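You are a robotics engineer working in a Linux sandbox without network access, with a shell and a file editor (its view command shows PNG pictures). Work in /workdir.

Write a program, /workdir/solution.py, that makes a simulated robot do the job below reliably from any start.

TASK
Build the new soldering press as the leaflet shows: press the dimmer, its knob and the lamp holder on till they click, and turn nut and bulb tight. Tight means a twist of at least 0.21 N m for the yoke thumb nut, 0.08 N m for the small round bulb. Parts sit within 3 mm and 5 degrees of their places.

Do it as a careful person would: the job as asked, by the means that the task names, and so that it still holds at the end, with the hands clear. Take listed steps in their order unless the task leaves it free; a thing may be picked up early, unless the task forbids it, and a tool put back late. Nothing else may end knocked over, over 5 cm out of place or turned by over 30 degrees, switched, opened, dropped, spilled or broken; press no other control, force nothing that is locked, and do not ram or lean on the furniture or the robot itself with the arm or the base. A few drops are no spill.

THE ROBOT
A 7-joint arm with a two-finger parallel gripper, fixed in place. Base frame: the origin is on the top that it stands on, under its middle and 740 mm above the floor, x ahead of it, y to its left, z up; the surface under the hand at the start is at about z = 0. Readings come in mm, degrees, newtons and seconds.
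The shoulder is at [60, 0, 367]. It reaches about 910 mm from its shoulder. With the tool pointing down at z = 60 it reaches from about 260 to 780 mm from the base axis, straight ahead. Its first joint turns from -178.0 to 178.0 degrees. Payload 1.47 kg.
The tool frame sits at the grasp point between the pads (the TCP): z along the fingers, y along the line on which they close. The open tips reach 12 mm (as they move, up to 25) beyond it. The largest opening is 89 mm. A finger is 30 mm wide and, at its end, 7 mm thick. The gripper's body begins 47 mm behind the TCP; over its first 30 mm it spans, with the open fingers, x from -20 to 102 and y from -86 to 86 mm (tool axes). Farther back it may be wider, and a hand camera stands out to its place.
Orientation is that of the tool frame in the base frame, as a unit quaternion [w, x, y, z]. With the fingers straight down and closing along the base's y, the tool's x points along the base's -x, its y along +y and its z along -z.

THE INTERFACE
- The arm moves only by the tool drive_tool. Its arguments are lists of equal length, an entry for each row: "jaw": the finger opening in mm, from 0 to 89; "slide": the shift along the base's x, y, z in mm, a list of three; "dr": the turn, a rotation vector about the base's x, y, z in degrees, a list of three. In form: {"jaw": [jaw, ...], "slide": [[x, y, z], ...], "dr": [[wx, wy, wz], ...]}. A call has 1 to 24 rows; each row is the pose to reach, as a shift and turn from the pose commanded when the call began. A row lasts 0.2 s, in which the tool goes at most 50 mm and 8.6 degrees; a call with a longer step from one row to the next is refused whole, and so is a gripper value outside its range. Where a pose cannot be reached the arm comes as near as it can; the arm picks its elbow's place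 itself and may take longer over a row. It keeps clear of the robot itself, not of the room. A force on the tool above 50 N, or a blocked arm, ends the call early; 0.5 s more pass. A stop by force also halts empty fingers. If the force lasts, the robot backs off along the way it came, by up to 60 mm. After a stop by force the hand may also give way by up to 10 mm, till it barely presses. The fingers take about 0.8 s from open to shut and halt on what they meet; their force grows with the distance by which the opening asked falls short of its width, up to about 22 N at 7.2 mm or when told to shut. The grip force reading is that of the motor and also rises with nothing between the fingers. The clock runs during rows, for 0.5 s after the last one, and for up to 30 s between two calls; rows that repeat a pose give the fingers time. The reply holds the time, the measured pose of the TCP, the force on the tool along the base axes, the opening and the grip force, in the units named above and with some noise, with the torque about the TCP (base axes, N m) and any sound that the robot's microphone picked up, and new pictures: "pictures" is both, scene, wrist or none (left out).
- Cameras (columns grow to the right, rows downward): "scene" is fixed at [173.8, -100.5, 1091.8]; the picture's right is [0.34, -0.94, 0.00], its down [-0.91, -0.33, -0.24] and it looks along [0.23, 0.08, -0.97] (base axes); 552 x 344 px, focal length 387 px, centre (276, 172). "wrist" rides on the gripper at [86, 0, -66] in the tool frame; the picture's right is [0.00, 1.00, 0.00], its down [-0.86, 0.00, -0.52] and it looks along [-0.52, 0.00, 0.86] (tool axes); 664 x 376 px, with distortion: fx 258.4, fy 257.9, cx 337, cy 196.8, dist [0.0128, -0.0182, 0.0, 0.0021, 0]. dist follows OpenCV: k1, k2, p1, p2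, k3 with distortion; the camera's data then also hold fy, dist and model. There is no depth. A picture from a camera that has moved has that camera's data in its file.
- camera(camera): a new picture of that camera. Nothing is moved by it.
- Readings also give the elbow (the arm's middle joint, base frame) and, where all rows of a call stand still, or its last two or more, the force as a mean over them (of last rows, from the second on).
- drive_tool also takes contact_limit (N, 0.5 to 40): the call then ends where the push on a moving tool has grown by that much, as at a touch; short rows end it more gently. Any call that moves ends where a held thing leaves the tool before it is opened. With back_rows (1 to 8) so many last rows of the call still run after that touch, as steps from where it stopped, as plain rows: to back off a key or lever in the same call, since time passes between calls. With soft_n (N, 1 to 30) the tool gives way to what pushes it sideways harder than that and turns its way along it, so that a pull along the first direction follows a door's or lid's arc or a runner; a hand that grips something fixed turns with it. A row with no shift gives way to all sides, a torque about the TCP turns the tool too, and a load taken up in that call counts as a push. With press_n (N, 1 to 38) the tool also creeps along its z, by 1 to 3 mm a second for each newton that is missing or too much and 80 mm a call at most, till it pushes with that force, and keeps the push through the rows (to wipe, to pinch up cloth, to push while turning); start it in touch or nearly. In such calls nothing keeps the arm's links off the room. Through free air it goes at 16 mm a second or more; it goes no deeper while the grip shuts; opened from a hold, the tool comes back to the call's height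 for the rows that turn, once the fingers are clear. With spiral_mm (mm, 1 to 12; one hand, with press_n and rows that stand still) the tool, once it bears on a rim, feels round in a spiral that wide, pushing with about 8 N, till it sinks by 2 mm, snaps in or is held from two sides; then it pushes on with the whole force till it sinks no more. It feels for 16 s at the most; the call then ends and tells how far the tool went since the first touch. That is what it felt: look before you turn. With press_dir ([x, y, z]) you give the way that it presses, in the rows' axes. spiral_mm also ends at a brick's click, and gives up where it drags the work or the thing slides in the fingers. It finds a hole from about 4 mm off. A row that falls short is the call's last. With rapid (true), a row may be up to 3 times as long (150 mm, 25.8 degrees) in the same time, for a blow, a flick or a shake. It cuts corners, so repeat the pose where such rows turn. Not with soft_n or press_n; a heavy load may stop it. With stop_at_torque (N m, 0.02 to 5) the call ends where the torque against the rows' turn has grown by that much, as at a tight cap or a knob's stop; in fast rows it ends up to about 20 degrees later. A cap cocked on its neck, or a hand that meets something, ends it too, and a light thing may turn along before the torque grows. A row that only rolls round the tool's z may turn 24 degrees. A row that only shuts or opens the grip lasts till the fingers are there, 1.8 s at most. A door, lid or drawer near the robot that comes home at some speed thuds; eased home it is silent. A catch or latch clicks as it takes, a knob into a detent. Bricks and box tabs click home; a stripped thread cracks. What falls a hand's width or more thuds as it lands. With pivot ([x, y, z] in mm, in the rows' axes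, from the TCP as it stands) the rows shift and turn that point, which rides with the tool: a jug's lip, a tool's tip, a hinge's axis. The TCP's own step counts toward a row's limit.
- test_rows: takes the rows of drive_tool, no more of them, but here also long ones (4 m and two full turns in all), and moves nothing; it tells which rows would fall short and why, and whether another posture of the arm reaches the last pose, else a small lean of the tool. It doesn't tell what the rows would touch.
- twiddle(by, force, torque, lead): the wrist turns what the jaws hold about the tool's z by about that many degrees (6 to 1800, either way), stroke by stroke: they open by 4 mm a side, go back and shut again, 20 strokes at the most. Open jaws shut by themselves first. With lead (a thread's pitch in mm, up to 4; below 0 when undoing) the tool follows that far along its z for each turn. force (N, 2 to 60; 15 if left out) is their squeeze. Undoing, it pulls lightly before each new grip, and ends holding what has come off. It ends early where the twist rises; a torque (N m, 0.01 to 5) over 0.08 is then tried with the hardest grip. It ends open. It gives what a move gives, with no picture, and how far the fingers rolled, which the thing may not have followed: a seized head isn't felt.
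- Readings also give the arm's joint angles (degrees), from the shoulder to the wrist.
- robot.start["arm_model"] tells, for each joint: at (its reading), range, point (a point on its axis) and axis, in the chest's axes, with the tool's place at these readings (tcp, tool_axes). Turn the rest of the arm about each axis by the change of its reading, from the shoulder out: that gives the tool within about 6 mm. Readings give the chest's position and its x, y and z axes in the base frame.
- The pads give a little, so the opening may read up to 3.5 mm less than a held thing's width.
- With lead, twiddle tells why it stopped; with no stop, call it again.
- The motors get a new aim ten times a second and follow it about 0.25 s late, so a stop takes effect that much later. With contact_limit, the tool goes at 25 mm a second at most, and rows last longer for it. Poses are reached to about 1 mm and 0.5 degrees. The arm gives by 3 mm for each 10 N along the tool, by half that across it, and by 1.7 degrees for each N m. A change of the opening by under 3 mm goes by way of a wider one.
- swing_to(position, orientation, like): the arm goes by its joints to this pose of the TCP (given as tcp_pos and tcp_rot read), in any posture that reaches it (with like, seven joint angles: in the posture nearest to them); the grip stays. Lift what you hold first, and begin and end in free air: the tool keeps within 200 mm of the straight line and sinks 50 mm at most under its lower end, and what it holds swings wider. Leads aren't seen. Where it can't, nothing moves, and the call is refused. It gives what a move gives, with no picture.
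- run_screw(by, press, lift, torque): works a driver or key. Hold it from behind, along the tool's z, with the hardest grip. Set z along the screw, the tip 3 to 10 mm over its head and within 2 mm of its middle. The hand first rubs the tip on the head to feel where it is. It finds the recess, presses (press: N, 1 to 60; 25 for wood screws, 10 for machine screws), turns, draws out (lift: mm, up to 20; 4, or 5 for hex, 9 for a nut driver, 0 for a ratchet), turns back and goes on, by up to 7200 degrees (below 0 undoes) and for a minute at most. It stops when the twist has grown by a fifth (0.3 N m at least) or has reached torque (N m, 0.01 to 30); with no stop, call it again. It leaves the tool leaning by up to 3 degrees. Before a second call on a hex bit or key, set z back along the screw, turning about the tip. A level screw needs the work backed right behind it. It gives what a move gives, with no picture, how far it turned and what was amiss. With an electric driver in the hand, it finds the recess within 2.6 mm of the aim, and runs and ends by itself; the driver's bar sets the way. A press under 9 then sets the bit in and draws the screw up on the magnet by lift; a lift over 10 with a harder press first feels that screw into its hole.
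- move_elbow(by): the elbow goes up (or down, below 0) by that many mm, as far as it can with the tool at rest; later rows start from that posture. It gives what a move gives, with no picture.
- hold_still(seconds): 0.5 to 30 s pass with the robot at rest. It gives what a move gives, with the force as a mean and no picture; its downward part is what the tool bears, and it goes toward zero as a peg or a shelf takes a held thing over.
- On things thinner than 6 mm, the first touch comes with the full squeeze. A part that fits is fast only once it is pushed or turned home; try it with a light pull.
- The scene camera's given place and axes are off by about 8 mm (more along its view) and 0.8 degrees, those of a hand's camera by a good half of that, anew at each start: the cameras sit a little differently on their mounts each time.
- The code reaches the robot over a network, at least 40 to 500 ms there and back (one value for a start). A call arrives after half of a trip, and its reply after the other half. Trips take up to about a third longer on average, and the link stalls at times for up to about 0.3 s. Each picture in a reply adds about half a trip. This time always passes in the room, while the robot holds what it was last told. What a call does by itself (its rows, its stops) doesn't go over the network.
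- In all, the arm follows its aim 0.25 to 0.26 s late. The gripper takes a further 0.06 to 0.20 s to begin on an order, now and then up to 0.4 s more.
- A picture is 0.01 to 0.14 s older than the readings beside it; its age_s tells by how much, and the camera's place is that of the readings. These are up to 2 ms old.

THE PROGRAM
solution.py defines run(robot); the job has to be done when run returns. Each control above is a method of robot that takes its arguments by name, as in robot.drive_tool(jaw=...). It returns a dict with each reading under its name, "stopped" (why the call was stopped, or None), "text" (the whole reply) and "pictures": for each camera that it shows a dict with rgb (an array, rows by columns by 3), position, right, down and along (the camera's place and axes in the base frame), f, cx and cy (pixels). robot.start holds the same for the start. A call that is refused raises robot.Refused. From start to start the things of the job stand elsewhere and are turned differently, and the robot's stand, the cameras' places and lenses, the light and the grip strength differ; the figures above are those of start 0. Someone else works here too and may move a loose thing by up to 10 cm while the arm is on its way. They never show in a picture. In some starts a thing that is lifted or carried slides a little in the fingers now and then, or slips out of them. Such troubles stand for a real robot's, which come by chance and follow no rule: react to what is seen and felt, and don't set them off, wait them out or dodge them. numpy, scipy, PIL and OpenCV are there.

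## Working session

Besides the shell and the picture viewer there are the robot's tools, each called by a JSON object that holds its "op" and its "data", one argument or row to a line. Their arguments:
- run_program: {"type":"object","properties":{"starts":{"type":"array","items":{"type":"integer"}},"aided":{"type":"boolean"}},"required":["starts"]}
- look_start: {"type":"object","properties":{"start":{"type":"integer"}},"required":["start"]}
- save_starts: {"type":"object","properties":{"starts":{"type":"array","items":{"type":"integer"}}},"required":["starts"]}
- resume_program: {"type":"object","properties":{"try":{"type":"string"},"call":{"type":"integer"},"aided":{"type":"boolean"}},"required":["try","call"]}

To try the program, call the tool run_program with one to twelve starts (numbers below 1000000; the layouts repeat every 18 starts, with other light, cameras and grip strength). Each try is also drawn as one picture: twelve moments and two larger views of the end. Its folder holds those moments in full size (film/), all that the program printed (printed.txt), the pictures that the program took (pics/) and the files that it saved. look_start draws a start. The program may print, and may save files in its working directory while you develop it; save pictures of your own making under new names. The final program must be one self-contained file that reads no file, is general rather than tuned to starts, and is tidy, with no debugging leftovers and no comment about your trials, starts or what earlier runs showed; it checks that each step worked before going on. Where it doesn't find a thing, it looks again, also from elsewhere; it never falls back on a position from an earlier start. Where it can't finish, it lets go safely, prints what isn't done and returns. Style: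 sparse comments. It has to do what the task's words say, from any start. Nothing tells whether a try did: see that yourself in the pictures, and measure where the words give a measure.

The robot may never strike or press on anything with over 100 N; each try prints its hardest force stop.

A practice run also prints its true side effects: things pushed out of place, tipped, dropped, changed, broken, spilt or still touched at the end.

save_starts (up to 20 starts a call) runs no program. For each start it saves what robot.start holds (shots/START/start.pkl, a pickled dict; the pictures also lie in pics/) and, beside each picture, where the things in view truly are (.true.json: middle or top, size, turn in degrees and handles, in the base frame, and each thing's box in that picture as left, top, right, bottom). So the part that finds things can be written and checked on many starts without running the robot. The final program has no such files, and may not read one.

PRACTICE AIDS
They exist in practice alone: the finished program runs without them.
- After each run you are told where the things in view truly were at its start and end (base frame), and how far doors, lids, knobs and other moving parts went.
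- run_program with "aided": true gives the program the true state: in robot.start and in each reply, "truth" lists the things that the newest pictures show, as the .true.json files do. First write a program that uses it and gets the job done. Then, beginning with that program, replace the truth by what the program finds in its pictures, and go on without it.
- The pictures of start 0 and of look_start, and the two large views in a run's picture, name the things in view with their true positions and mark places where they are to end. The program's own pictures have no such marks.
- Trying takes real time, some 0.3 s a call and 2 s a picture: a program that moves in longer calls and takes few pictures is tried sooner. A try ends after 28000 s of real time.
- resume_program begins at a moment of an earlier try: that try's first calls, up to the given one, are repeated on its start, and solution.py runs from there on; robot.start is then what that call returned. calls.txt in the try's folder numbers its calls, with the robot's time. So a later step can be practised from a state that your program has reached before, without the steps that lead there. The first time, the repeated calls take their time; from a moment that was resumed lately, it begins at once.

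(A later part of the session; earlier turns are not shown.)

```bash
cd /workdir && ls && wc -l src/*.py dev/*.py && cat src/10_geometry.py src/20_shapes.py
```

```text
dev
pics
runs
shots
solution.py
src
start0
v
    90 src/10_geometry.py
   201 src/20_shapes.py
   178 src/30_parts.py
   148 src/40_kinematics.py
   203 src/45_fitting.py
    72 src/47_search.py
   152 src/50_arm.py
   189 src/55_watch.py
     6 dev/allscenes.py
    47 dev/arm0.py
    33 dev/base0.py
     6 dev/build.py
    15 dev/cam.py
    15 dev/crops.py
    11 dev/fk0.py
    15 dev/gripview.py
   233 dev/k.py
    13 dev/leaf.py
    73 dev/lib.py
    12 dev/m1.py
    30 dev/m2.py
    33 dev/m3.py
    37 dev/m4.py
    22 dev/m5.py
    45 dev/measure.py
     8 dev/mont.py
    47 dev/survey0.py
    12 dev/t1.py
    10 dev/t2.py
     8 dev/t3.py
     9 dev/t4.py
    16 dev/t5.py
    22 dev/t6.py
    16 dev/t7.py
    17 dev/t8.py
    20 dev/t9.py
    27 dev/wrap.py
  2091 total
"""Builds the soldering press. Lengths are in mm, angles in degrees, poses are 4 x 4 matrices."""
from functools import cached_property
from itertools import product

import cv2
import numpy as np
from scipy.spatial.transform import Rotation

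X, Y, Z = np.eye(3)


def unit(v):
    v = np.asarray(v, float)
    return v / np.maximum(np.linalg.norm(v, axis=-1, keepdims=True), 1e-9)


def shift(*v):
    T = np.eye(4)
    T[:3, 3] = np.ravel(v)
    return T


def turn(axis, angle=1.0):
    T = np.eye(4)
    T[:3, :3] = cv2.Rodrigues(np.radians(np.asarray(axis, float) * angle))[0]
    return T


def frame(x, y, z, origin=(0, 0, 0)):
    T = shift(origin)
    T[:3, :3] = np.array([x, y, z]).T
    return T


def inv(T):
    out = np.eye(4)
    out[:3, :3] = T[:3, :3].T
    out[:3, 3] = -T[:3, :3].T @ T[:3, 3]
    return out


def apply(T, points):
    return np.asarray(points, float) @ T[:3, :3].T + T[:3, 3]


def rotvec(T):
    return Rotation.from_matrix(T[..., :3, :3]).as_rotvec(degrees=True)


def about(point, T):
    return shift(point) @ T @ shift(-np.asarray(point, float))


def gap(A, B):
    """Distance and angle between two poses."""
    return np.linalg.norm(A[:3, 3] - B[:3, 3]), np.linalg.norm(rotvec(A @ inv(B)))


def blend(A, B, share):
    T = turn(rotvec(B @ inv(A)), share) @ A
    T[:3, 3] = A[:3, 3] + share * (B[:3, 3] - A[:3, 3])
    return T


def line(A, B, step=20.0, angle=5.0):
    d, a = gap(A, B)
    n = max(1, int(np.ceil(max(d / step, a / angle))))
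    return [blend(A, B, (i + 1) / n) for i in range(n)]


def angle_between(a, b):
    return np.degrees(np.arccos(np.clip(unit(a) @ unit(b), -1, 1)))


def swing_onto(a, b):
    """The least turn that takes direction a to direction b."""
    axis = np.cross(a, b)
    if np.linalg.norm(axis) < 1e-9:
        axis = np.cross(a, X if abs(a[0]) < 0.9 else Y)
    return turn(unit(axis), angle_between(a, b))


def heading(T):
    return np.degrees(np.arctan2(T[1, 0], T[0, 0]))


def compass(angle):
    return np.array([np.cos(np.radians(angle)), np.sin(np.radians(angle)), 0.0])


# ---------------------------------------------------------------- shapes

CORNERS = np.array([(x, y, z) for x in (-1, 1) for y in (-1, 1) for z in (-1, 1)])


def block(x, y, z):
    low, high = np.array([x, y, z], float).T
    return shift((low + high) / 2), (high - low) / 2, False


def post(r, z, x=0.0, y=0.0):
    return shift(x, y, sum(z) / 2), np.array([r, r, (z[1] - z[0]) / 2]), True


def moved(T, blocks, grow=0.0):
    return [(T @ B, half + grow, is_round) for B, half, is_round in blocks]


class Shape:
    """Edges and outlines to look for in pictures, and the blocks that make up the body."""

    def __init__(self, pitch=2.5):
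        self.pitch = pitch
        self.creases = np.zeros((0, 12))  # point, direction, normals of the two faces
        self.flanks = np.zeros((0, 6))  # axis x, y, height, radius, normal's radial and axial part
        self.domes = []
        self.blocks = []
        self.holes = []
        self.coats = {}

    def steps(self, length, least=1):
        n = max(least, int(length / self.pitch + 0.37))
        return (np.arange(n)[:, None] + 0.5) / n

    def crease(self, *columns):
        self.creases = np.vstack([self.creases, np.hstack(np.broadcast_arrays(*columns))])

    def edge(self, a, b, one, other):
        a, b = np.array(a, float), np.array(b, float)
        self.crease(a + self.steps(np.linalg.norm(b - a)) * (b - a), unit(b - a), one, other)

    def ring(self, r, z, x=0.0, y=0.0, one=(0, 1), other=(0, 1)):
        a = 2 * np.pi * self.steps(2 * np.pi * r, 12)
        out = np.cos(a) * X + np.sin(a) * Y
        self.crease(r * out + (x, y, z), np.cross(Z, out), one[0] * out + one[1] * Z, other[0] * out + other[1] * Z)
        return self

    def bore(self, r, z, x=0.0, y=0.0, ends=(0, 1)):
        self.holes.append(post(r, z, x, y))
        for end in ends:
            self.ring(r, z[end], x, y, (0, 2 * end - 1), (0, 2 * end - 1))
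        return self

    def paint(self, colour):
        """Gives this colour to the blocks that have none yet."""
        for i in range(len(self.blocks)):
            self.coats.setdefault(i, colour)
        return self

    @cached_property
    def bounds(self):
        points = np.vstack([self.creases[:, :3]] + [apply(T, CORNERS * half) for T, half, _ in self.blocks])
        return np.array([points.min(0), points.max(0)])

    @property
    def middle(self):
        return self.bounds.mean(0)

    @cached_property
    def balls(self):
        """Spheres that roughly fill the body."""
        found = []
        for T, half, is_round in self.blocks:
            r = half[0] if is_round and half[2] > half[0] else min(half.min(), 8)
            axes = [np.linspace(r - h, h - r, int(np.ceil(2 * (h - r) / max(r, 6))) + 1) for h in half]
            p = np.stack(np.meshgrid(*axes), -1).reshape(-1, 3)
            if is_round:
                p[:, :2] *= np.minimum(1, (half[0] - r) / (np.hypot(p[:, :1], p[:, 1:2]) + 1e-9))
            found.append(np.column_stack([apply(T, p), np.full(len(p), r)]))
        return np.vstack(found)

    @cached_property
    def spots(self):
        """Points on the painted faces: place, normal, colour."""
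        rng, found = np.random.default_rng(0), [np.zeros((0, 9))]
        for i, colour in self.coats.items():
            T, half, is_round = self.blocks[i]
            areas = np.array([half[1] * half[2], half[0] * half[2], half[0] * half[1]])
            n = int(8 * areas.sum() / self.pitch ** 2 / 3) + 1
            normal = np.eye(3)[rng.choice(3, n, p=areas / areas.sum())] * rng.choice((-1, 1), (n, 1))
            p = np.where(normal, normal * half, rng.uniform(-1, 1, (n, 3)) * np.maximum(half - 1.5, 0))
            if is_round:
                out, side = unit(rng.normal(size=(n, 3)) * (1, 1, 0)), normal[:, 2:] == 0
                p = out * np.where(side, half[0], (half[0] - 1.5) * np.sqrt(rng.random((n, 1)))) + p * Z
                normal = np.where(side, out, normal)
            p = apply(T, p)
            others = self.blocks[:i] + self.blocks[i + 1:] + self.holes
            free = clearance(np.column_stack([p + normal, np.zeros(n)])[:, None], others) > 0.9
            found.append(np.hstack([p, normal @ T[:3, :3].T, np.tile(colour, (n, 1))])[free])
        return np.vstack(found)

    def prism(self, corners, z, foot=True):
        corners = np.column_stack([corners, np.zeros(len(corners))])
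        sides = unit(np.cross(np.roll(corners, -1, 0) - corners, Z))
        for i, a in enumerate(corners):
            b = corners[(i + 1) % len(corners)]
            self.edge(a + z[1] * Z, b + z[1] * Z, sides[i], Z)
            if foot:
                self.edge(a + z[0] * Z, b + z[0] * Z, sides[i], -Z)
                self.edge(a + z[0] * Z, a + z[1] * Z, sides[i], sides[i - 1])
        return self

    def box(self, x, y, z, foot=True):
        self.blocks.append(block(x, y, z))
        return self.prism([(x[0], y[0]), (x[1], y[0]), (x[1], y[1]), (x[0], y[1])], z, foot)

    def tee(self, half_bar, half_depth, half_stem, stem_end, height):
        a, b, c = half_bar, half_depth, half_stem
        side = np.sign(stem_end)
        corners = side * np.array([(-a, -b), (a, -b), (a, b), (c, b), (c, abs(stem_end)), (-c, abs(stem_end)),
                                   (-c, b), (-a, b)])
        self.blocks += [block((-a, a), (-b, b), (0, height)), block((-c, c), sorted((0, stem_end)), (0, height))]
        return self.prism(corners, (0, height))

    def lathe(self, profile, x=0.0, y=0.0, rims=None):
        """A round body from (radius, height) pairs, bottom to top. Its sharp bends, or those named, are edges."""
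        p = np.array([(0, profile[0][1])] + list(profile) + [(0, profile[-1][1])], float)
        along = np.diff(p, axis=0)
        normal = unit(along[:, ::-1] * (1, -1))
        for i in range(len(along)):
            if (i and normal[i] @ normal[i - 1] < 0.8) if rims is None else i in rims:
                self.ring(p[i, 0], p[i, 1], x, y, normal[i - 1], normal[i])
            if along[i, 1] > 0:
                spots = p[i] + self.steps(np.linalg.norm(along[i])) * along[i]
                self.flanks = np.vstack([self.flanks] + [(x, y, z, r, *normal[i]) for r, z in spots])
                self.blocks.append(post(min(p[i:i + 2, 0]), p[i:i + 2, 1], x, y))
        return self

    def dome(self, r, z, lowest):
        self.domes.append((r, z, lowest))
        self.blocks += [post(0.8 * r, (z - 0.6 * r, z + 0.6 * r)), post(0.98 * r, (z - 0.2 * r, z + 0.2 * r))]
        return self

    def add(self, other, T):
        creases = np.hstack([apply(T, other.creases[:, :3])] +
                            [other.creases[:, k:k + 3] @ T[:3, :3].T for k in (3, 6, 9)])
        self.creases = np.vstack([self.creases, creases])
        self.flanks = np.vstack([self.flanks, np.hstack([apply(T, other.flanks[:, :3]), other.flanks[:, 3:]])])
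        self.blocks += moved(T, other.blocks)
        return self

    def contour(self, eye):
        """Points on the edges, the directions across them, and which face the eye."""
        c = self.creases
        sight = unit(eye - c[:, :3])
        facing = np.column_stack([(c[:, 6:9] * sight).sum(1), (c[:, 9:] * sight).sum(1)])
        points, across = [c[:, :3]], [unit(np.cross(c[:, 3:6], sight))]
        shown = [(facing.max(1) > 0.08) & (np.abs((c[:, 3:6] * sight).sum(1)) < 0.95)]
        f = self.flanks
        d = eye - f[:, :3]
        cos = (f[:, 3] - f[:, 5] * d[:, 2] / f[:, 4]) / np.maximum(np.hypot(d[:, 0], d[:, 1]), 1e-6)
        for side in (-1, 1):
            a = (np.arctan2(d[:, 1], d[:, 0]) + side * np.arccos(np.clip(cos, -1, 1)))[:, None]
            out = np.cos(a) * X + np.sin(a) * Y
            points.append(f[:, :3] + f[:, 3:4] * out)
            across.append(f[:, 4:5] * out + f[:, 5:] * Z)
            shown.append((np.abs(cos) < 0.95) & (np.abs(unit(d)[:, 2]) < 0.975))
        for r, z, lowest in self.domes:
            d = eye - z * Z
            lean = r / np.linalg.norm(d)
            a = 2 * np.pi * self.steps(2 * np.pi * r)
            out = apply(swing_onto(Z, d), np.sqrt(1 - lean ** 2) * (np.cos(a) * X + np.sin(a) * Y) + lean * Z)
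            points.append(z * Z + r * out)
            across.append(out)
            shown.append(points[-1][:, 2] > lowest)
        return np.vstack(points), np.vstack(across), np.concatenate(shown)


def hidden(points, eye, blocks):
    """Which points have a block between them and the eye."""
    if not blocks or not len(points):
        return np.zeros(len(points), bool)
    T, half, is_round = (np.array(column) for column in zip(*blocks))
    middle = points.mean(0)
    sight = unit(eye - middle)
    offset = T[:, :3, 3] - middle
    off_line = np.linalg.norm(offset - np.maximum(offset @ sight, 0)[:, None] * sight, axis=1)
    near = off_line < np.linalg.norm(half, axis=1) + np.linalg.norm(points - middle, axis=1).max()
    T, half, is_round = T[near], half[near][:, None], is_round[near]
    p = (points - T[:, None, :3, 3]) @ T[:, :3, :3]
    d = (eye - T[:, None, :3, 3]) @ T[:, :3, :3] - p + 1e-7
    a, b = (-half - p) / d, (half - p) / d
    enter, leave = np.minimum(a, b).max(2), np.maximum(a, b).min(2)
    p, d, r = p[is_round, :, :2], d[is_round, :, :2], half[is_round, :, 0]
    dd, pd = (d * d).sum(2), (p * d).sum(2)
    root = np.sqrt(np.maximum(pd * pd - dd * ((p * p).sum(2) - r * r), 0))
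    enter[is_round] = np.maximum(enter[is_round], (-pd - root) / dd)
    leave[is_round] = np.minimum(leave[is_round], (-pd + root) / dd)
    return (np.maximum(enter, 0) + 1e-4 < np.minimum(leave, 1)).any(0)
```

```bash
cd /workdir && cat src/30_parts.py src/40_kinematics.py
```

```text
# ---------------------------------------------------------------- the kit

YELLOW, STEEL, ALLOY, BRASS = (210, 170, 90), (100, 98, 95), (190, 188, 180), (165, 132, 50)
BRICK, RED, ORANGE, BROWN = (159, 84, 59), (188, 58, 50), (225, 143, 40), (85, 58, 48)
CREAM, WHITE, GREEN, PINE = (225, 214, 193), (226, 219, 206), (85, 154, 97), (215, 165, 107)
PLATE = 20.4


class Thing:
    """Something on the bench. Its place is kept in the frame of what carries it."""

    def __init__(self, name, shape):
        self.name, self.shape = name, shape
        self.parent = self.local = None

    @property
    def pose(self):
        return self.local if self.parent is None else self.parent.pose @ self.local

    @pose.setter
    def pose(self, T):
        self.put(T, self.parent)

    def put(self, T, parent=None):
        self.parent, self.local = parent, T if parent is None else inv(parent.pose) @ T

    @property
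    def middle(self):
        return apply(self.pose, self.shape.middle)

    @property
    def blocks(self):
        return [] if self.local is None else moved(self.pose, self.shape.blocks)


class Part(Thing):
    """turns: how many ways round it looks the same, 0 if it is round. lies: the tilts it can come to rest in.

    grips: closing axis, width, middle and half size of the faces that the pads may touch.
    """

    def __init__(self, name, shape, turns, lies, grips):
        super().__init__(name, shape)
        self.turns, self.grips = turns, grips
        self.spins = np.array([turn(Z, a) for a in range(0, 360, 360 // (turns or 24))])
        self.rests = [self.resting(axis, angle) for axis, angle in [(X, 0)] + lies]
        self.fitted = False

    def resting(self, axis, angle):
        T = turn(axis, angle)
        heights = list(apply(T, self.shape.creases[:, :3])[:, 2]) + [T[2, 2] * z - r for r, z, _ in self.shape.domes]
        return shift(*-apply(T, self.shape.middle)[:2], -min(heights)) @ T

    def yaws(self, rest, step):
        upright = abs(rest[2, 2]) > 0.999
        return [0] if upright and not self.turns else np.arange(0, 360 / (self.turns if upright else 1), step)


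def base_shape():
    s = Shape(3).box((-110, 110), (-75, 75), (0, PLATE), foot=False).paint(YELLOW)
    for x in (-42, 42):
        s.lathe([(16.7, PLATE), (16.7, 23.5), (10.6, 23.5), (10.6, 56)], x, 12).bore(5.7, (20, 56), x, 12, [1])
    for x, y, a, b, top in ((0, -36, 20.5, 15.5, 27.5), (-80, -34, 15.5, 27.5, 26.3)):
        corners = np.array([(-1, -1), (1, -1), (1, 1), (-1, 1)])
        s.prism(corners * (a + 3, b + 3) + (x, y), (PLATE, top)).prism(corners[::-1] * (a, b) + (x, y), (PLATE, top))
        for k in (-1, 1):
            s.blocks += [block(sorted((x + k * a, x + k * (a + 3))), (y - b - 3, y + b + 3), (20, top)),
                         block((x - a, x + a), sorted((y + k * b, y + k * (b + 3))), (20, top))]
    s.lathe([(18.6, PLATE), (18.6, 31.6)], 82, -36).bore(8.4, (20, 31.6), 82, -36, [1])
    return s.box((-24.7, 24.7), (43.3, 70.7), (PLATE, 200)).lathe([(3.8, 200), (3.8, 230)], 0, 57)


def stand_shape():
    return Shape(3).box((-52, 52), (-130, 130), (0, 30)).lathe([(12, 30), (12, 130)], 0, 100)


def rack_shape():
    return Shape(3).box((-27, 27), (-100, 100), (0, 28)).ring(12.3, 28, 0, -70).ring(8.3, 28).ring(13.3, 28, 0, 70)


def leaflet_shape():
    s, normal = Shape(6), unit((0, -268, 145))
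    corners = np.array([(-210.5, 0, 0), (210.5, 0, 0), (210.5, 145, 268), (-210.5, 145, 268)])
    for a, b in zip(corners, np.roll(corners, -1, 0)):
        s.edge(a, b, normal, normal)
    s.blocks = (moved(turn(X, 61.6), [block((-210, 210), (2, 305), (-8, -0.5))])
                + moved(shift(0, 192, 0) @ turn(X, 105), [block((-210, 210), (0, 230), (0, 40))])
                + [block((-210, 210), (8, 192), (0, 3))])
    return s


def kit():
    anvil = Shape(2).box((-19.6, 19.6), (-14.6, 14.6), (0, 30)).paint(STEEL)
    nest = Shape(2).box((-20, -6.5), (-13, 13), (0, 12)).box((6.5, 20), (-13, 13), (0, 12))
    nest.blocks.append(block((-20, 20), (-13, 13), (0, 9.7)))
    carriage = Shape(3).tee(58, 14, 22, -70, 34).bore(12.3, (0, 34), 0, -48).paint(PINE)
    yoke = Shape(3).tee(56, 13, 16, 60, 12).bore(4.6, (0, 12), 0, 45).paint(ALLOY)
    for k in (-1, 1):
        anvil.lathe([(2.5, 30), (2.5, 36), (1.3, 38)], 14 * k)
        nest.bore(2.8, (0, 12), 14 * k).paint(BRICK)
        nest.edge((-6.5, 13 * k, 9.7), (6.5, 13 * k, 9.7), k * Y, Z)
        nest.edge((-6.5, 13 * k, 0), (6.5, 13 * k, 0), k * Y, -Z)
        carriage.bore(6.3, (0, 34), 42 * k)
        yoke.bore(4.5, (0, 12), 42 * k)
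    dimmer = Shape(2).box((-15, 15), (-27, 27), (0, 20)).paint(CREAM)
    dimmer.box((-10.7, 10.7), (14.5, 24.6), (20, 27.7)).paint(GREEN).lathe([(3, 20), (3, 32)], 0, -11)
    knob = Shape(2).lathe([(11, 0), (11, 16.6), (9.4, 18)]).bore(3.2, (0, 12), ends=[0]).paint(RED)
    holder = Shape(2).lathe([(7, 0), (7, 10.4)]).paint(BRASS)
    holder.lathe([(17.5, 10.4), (17.5, 42)]).bore(13.4, (20, 42), ends=[1]).paint(BROWN)
    bulb = Shape(2).lathe([(10, 0), (12.5, 6), (12.5, 19), (14.6, 21), (16.2, 26), (17.4, 32), (19.5, 38)], rims=[1])
    bulb.dome(22.3, 51.3, 38).paint(WHITE)
    rod = Shape(3).lathe([(6, 0), (6, 180), (4, 180), (4, 193), (2, 197)])
    spacer = Shape(2).lathe([(10.4, 0), (10.4, 26)]).bore(6.5, (0, 26)).paint(WHITE)
    spring = Shape(2).lathe([(9.5, 0), (9.5, 40)]).bore(7.3, (0, 40))
    nut = Shape(2).lathe([(14.8, 0), (14.8, 16)]).bore(4.4, (0, 16)).paint(BRASS)
    guard = Shape(2).lathe([(11.7, 0), (11.7, 21), (20, 21), (20, 32)]).bore(8.5, (0, 32)).paint(ORANGE)
    iron = Shape(3).lathe([(8, 0), (8, 94), (13, 94), (13, 155), (10.5, 194), (6.5, 194), (6.5, 204)])

    def barrel(width, low, high):
        return [(X, width, (0, 0, (low + high) / 2), (0, 0, (high - low) / 2))]

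    def brick(x, y, z):
        return [(X, x, (0, 0, z / 2), (0, y / 2, z / 2)), (Y, y, (0, 0, z / 2), (x / 2, 0, z / 2))]

    def tee(stem, bar, middle, reach, z):
        return [(X, stem, (0, middle, z / 2), (0, reach, z / 2))] + [
            (Y, bar, (x, 0, z / 2), (16, 0, z / 2)) for x in (-40, 40)]

    side, over = (X, 90), (X, 180)
    parts = [Part('anvil', anvil, 2, [side, (Y, 90), (X, 152)], brick(39.2, 29.2, 30)),
             Part('nest', nest, 2, [side, (Y, 90), over], brick(40, 26, 12)),
             Part('dimmer', dimmer, 1, [(Y, 90), (Y, -90), side, (X, -90), (Y, 146), (Y, -146)], brick(30, 54, 20)),
             Part('knob', knob, 0, [side, over], barrel(22, 0, 16.6)),
             Part('holder', holder, 0, [side, over, (X, 45)], barrel(35, 11, 42)),
             Part('bulb', bulb, 0, [(X, 78)], barrel(44.6, 51.3, 51.3)),
             Part('carriage', carriage, 1, [(X, -90)], tee(44, 28, -42, 27, 34)),
             Part('yoke', yoke, 1, [side], tee(32, 26, 37, 23, 12)),
             Part('nut', nut, 0, [side], barrel(29.6, 4, 16)),
             Part('guard', guard, 0, [(X, 69), side, over], barrel(40, 21, 32)),
             Part('iron', iron, 0, [side], barrel(26, 100, 160))]
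    for k in ('left', 'right'):
        parts += [Part(k + ' rod', rod, 0, [side], barrel(12, 90, 180)),
                  Part(k + ' spacer', spacer, 0, [side], barrel(20.8, 0, 26)),
                  Part(k + ' spring', spring, 0, [side], barrel(19, 0, 40))]
    return {part.name: part for part in parts}


STAND_PLACES = {'left rod': (-28, 25, 4), 'right rod': (28, 25, 4), 'left spring': (-28, -40, 30),
                'right spring': (28, -40, 30), 'left spacer': (-28, -100, 30), 'right spacer': (28, -100, 30),
                'iron': (0, 100, 36)}
RACK_PLACES = {'guard': (0, -70, 7), 'holder': (0, 0, 17.6), 'bulb': (0, 70, 8)}


class Step:
    """The part's seat on what carries it, and how deep it goes in. A thread has a pitch and a torque."""

    def __init__(self, part, parent, seat, depth, click=False, slides=False, thread=None):
        self.part, self.parent, self.seat, self.depth = part, parent, shift(seat), depth
        self.click, self.slides, self.thread = click, slides, thread


STEPS = [Step('anvil', 'base', (0, -36, PLATE), 7),
         Step('nest', 'anvil', (0, 0, 30), 8),
         Step('dimmer', 'base', (-80, -34, PLATE), 6, click=True),
         Step('knob', 'dimmer', (0, -11, 21), 11, click=True),
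         Step('holder', 'base', (82, -36, 21.2), 10.4, click=True),
         Step('bulb', 'holder', (0, 0, 21), 21, thread=(3.6, 0.12)),
         Step('left rod', 'base', (-42, 12, PLATE), 36),
         Step('right rod', 'base', (42, 12, PLATE), 36),
         Step('left spacer', 'left rod', (0, 0, 35.6), 161.4, slides=True),
         Step('right spacer', 'right rod', (0, 0, 35.6), 161.4, slides=True),
         Step('left spring', 'left rod', (0, 0, 61.6), 135.4, slides=True),
         Step('right spring', 'right rod', (0, 0, 61.6), 135.4, slides=True),
         Step('carriage', 'base', (0, 12, 122), 95.4),
         Step('yoke', 'base', (0, 12, 200), 30),
         Step('nut', 'base', (0, 57, 212), 18, thread=(1.25, 0.3)),
         Step('guard', 'carriage', (0, -48, 13), 21),
         Step('iron', 'guard', (0, 0, -62), 94)]
# ---------------------------------------------------------------- the arm's shape

SHOULDER = np.array([60.0, 0, 367])
LINKS = {2: (52.5, 0, 293), 3: (-77.5, 0, 342.5), 5: (-76, 0, 246.8)}
JOINT_LOW = np.array([-170, -110, -170, 32, -170, -88, -168.0])
JOINT_HIGH = np.array([170, 112, 170, 176, 170, 170, 168.0])
ROBOT = [block((-140, 140), (-132, 220), (66, 102)), post(115, (0, 70)), post(70, (100, 430), 60, 0),
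         post(45, (100, 1400), -102, 170)]
CAMERA = frame(Y, unit([-0.856, 0, -0.517]), unit([-0.517, 0, 0.856]), (86, 0, -66))


def chain(q):
    """Joint frames, joint places and tool poses for rows of joint angles."""
    q = np.radians(np.atleast_2d(q))
    n = len(q)
    R, p = np.tile(np.eye(3), (n, 1, 1)), np.tile(SHOULDER, (n, 1))
    frames, places = [], []
    for i in range(7):
        a, b = (2, 0) if i % 2 else (0, 1)
        c, s = np.cos(q[:, i, None]), np.sin(q[:, i, None])
        R, old = R.copy(), R
        R[:, :, a] = c * old[:, :, a] + s * old[:, :, b]
        R[:, :, b] = c * old[:, :, b] - s * old[:, :, a]
        frames.append(R)
        places.append(p)
        if i in LINKS:
            p = p + R @ np.array(LINKS[i], float)
    tool = np.tile(np.eye(4), (n, 1, 1))
    tool[:, :3, :3], tool[:, :3, 3] = R * [-1, -1, 1], p
    return frames, places, tool


def first_guess(T):
    z = T[:, :3, 2]
    w = T[:, :3, 3] - 246.8 * z - SHOULDER
    out = unit(w * [1, 1, 0])
    side = np.cross(Z, out)
    x6 = unit(np.cross(side, z))
    w = w + 76 * x6
    a, b = 297.7, 351.2
    d = np.clip(np.linalg.norm(w, axis=1), 100, 640)
    bend = np.arccos((d * d - a * a - b * b) / (2 * a * b))
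    lean = np.arctan2((w * out).sum(1), w[:, 2]) - np.arctan2(b * np.sin(bend), a + b * np.cos(bend))
    q = np.zeros((len(T), 7))
    q[:, 0] = np.degrees(np.arctan2(out[:, 1], out[:, 0]))
    q[:, 1] = np.degrees(lean) - 10.2
    q[:, 3] = np.degrees(bend) + 22.9
    q[:, 5] = np.degrees(np.arctan2((z * out).sum(1), z[:, 2])) % 360 - q[:, 1] - q[:, 3]
    x7 = -T[:, :3, 0]
    q[:, 6] = np.degrees(np.arctan2((x7 * np.cross(z, x6)).sum(1), (x7 * x6).sum(1)))
    return q


def solve(T, seed=None, rounds=16):
    """Joint angles with the elbow up for each pose, and how much room is left to the joints' limits."""
    T = np.asarray(T).reshape(-1, 4, 4)
    q = first_guess(T) if seed is None else np.broadcast_to(seed, (len(T), 7)).copy()
    for k in range(rounds + 1):
        frames, places, tool = chain(q)
        e = np.hstack([(T[:, :3, 3] - tool[:, :3, 3]) / 300,
                       0.5 * np.cross(tool[:, :3, :3], T[:, :3, :3], axis=1).sum(2)])
        if k == rounds:
            break
        axes = np.stack([R[:, :, 1 if i % 2 else 2] for i, R in enumerate(frames)], 1)
        arms = tool[:, None, :3, 3] - np.stack(places, 1)
        J = np.concatenate([np.cross(axes, arms) / 300, axes], 2)
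        pull = -np.radians(q) * [0, 0, 0.4, 0, 0.12, 0, 0] * (k < rounds - 4)
        rest = e - np.einsum('nij,ni->nj', J, pull)
        step = pull + (J @ np.linalg.solve(J.transpose(0, 2, 1) @ J + 4e-4 * np.eye(6), rest[..., None]))[..., 0]
        q = q + np.degrees(step) / np.maximum(1, np.abs(step).max(1, keepdims=True) / 0.4)
    room = np.minimum(q - JOINT_LOW, JOINT_HIGH - q).min(1)
    facing = (tool[:, :3, :3] * T[:, :3, :3]).sum((1, 2)) > 2.9
    return q, np.where((np.abs(e).max(1) < 0.004) & facing, room, -99.0)


def tip_reach(opening):
    return np.interp(opening, [0, 10, 20, 35, 50, 70, 89], [24.8, 25.3, 25.3, 24.7, 22.9, 18.8, 12.4])


def balls(xs, ys, zs, r):
    return [(x, y, z, r) for x in xs for y in ys for z in zs]


def hand_balls(opening):
    """Spheres that fill the fingers and the hand, in tool axes."""
    y, z = opening / 2, tip_reach(opening)
    finger = (balls((-12, -6, 0, 6, 12), [y + 3.5], (z - 3.2, z - 9, z - 15), 3.7)
              + balls((-15, 15), (y + 1, y + 6), [z - 0.5], 0.5)
              + balls((-10, 0, 10), [y + 6.5], (z - 22, z - 30, z - 38), 7)
              + balls((-7, 7), [y + 13], [z - 50], 11)
              + balls((-4, 4), [y + 21], [z - 67], 13)
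              + balls([0], [np.interp(opening, [0, 89], [43, 74])], [np.interp(opening, [0, 89], [-58, -80])], 14))
    finger = np.array(finger)
    body = (balls((-10, 10), (-36, -18, 0, 18, 36), [-61], 15)
            + balls([0], (-24, 0, 24), [-84], 28) + balls([0], (-18, 18), [-115], 34)
            + balls([0], [0], (-150, -180), 46) + balls([0], (-42, 42), [-172], 14)
            + balls([-44], (-8, 8), (-95, -112, -130), 15)
            + [(90, 0, -78, 23), (66, 0, -104, 11), (48, 0, -118, 12)])
    return np.vstack([finger, finger * [1, -1, 1, 1], body])


def arm_balls(q):
    """Spheres along the forearm and the wrist, for rows of joint angles."""
    frames, places, _ = chain(q)
    spots = [(3, (0, 0, 0), 62), (3, (-60, 0, 50), 56), (3, (-77, 0, 110), 52), (3, (-77, 0, 160), 52),
             (4, (0, 0, -130), 58), (4, (0, 0, -70), 66), (4, (0, 45, 0), 46), (4, (0, -45, 0), 46),
             (5, (0, 0, 0), 50), (5, (-76, 0, 0), 50), (5, (-76, 0, 45), 46), (5, (-38, 0, 20), 48)]
    return np.stack([np.column_stack([places[j] + frames[j] @ np.array(p, float), np.full(len(places[j]), r)])
                     for j, p, r in spots], 1)


def placed(T, spheres):
    """The spheres as seen from outside, for each of the poses."""
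    T = np.asarray(T).reshape(-1, 4, 4)
    centres = spheres[:, :3] @ T[:, :3, :3].transpose(0, 2, 1) + T[:, None, :3, 3]
    return np.concatenate([centres, np.broadcast_to(spheres[:, 3:], centres.shape[:2] + (1,))], 2)


def clearance(spheres, blocks):
    """Least distance of each set of spheres from the blocks: (pose, half sizes, round or not)."""
    best = np.full(len(spheres), 60.0)
    if not len(spheres):
        return best
    flat = spheres.reshape(-1, 4).astype(np.float32)
    owner = np.repeat(np.arange(len(spheres)), spheres.shape[1])
    low, high = (flat[:, :3] - flat[:, 3:] - 25).T.copy(), (flat[:, :3] + flat[:, 3:] + 25).T.copy()
    for T, half, is_round in blocks:
        span = np.abs(T[:3, :3]) @ half
        a, b = T[:3, 3] - span, T[:3, 3] + span
        near = np.flatnonzero((low[2] < b[2]) & (low[0] < b[0]) & (high[0] > a[0])
                              & (low[1] < b[1]) & (high[1] > a[1]))
        if not len(near):
            continue
        d = np.abs((flat[near, :3] - T[:3, 3]) @ T[:3, :3])
        d = np.column_stack([np.hypot(d[:, 0], d[:, 1]), d[:, 2]]) - half[1:] if is_round else d - half
        dist = np.linalg.norm(np.maximum(d, 0), axis=1) + np.minimum(d.max(1), 0) - flat[near, 3]
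        np.minimum.at(best, owner[near], dist)
    return best


def camera_pose(target, direction, distance, roll=0.0):
    """Tool pose whose camera sees the target in the middle; at roll 0 the picture's top is away from the robot."""
    along = unit(direction)
    out = unit((np.asarray(target) - SHOULDER) * [1, 1, 0])
    right = unit(np.cross(along, apply(turn(Z, roll), out)))
    return frame(right, np.cross(along, right), along, target - distance * along) @ inv(CAMERA)
```

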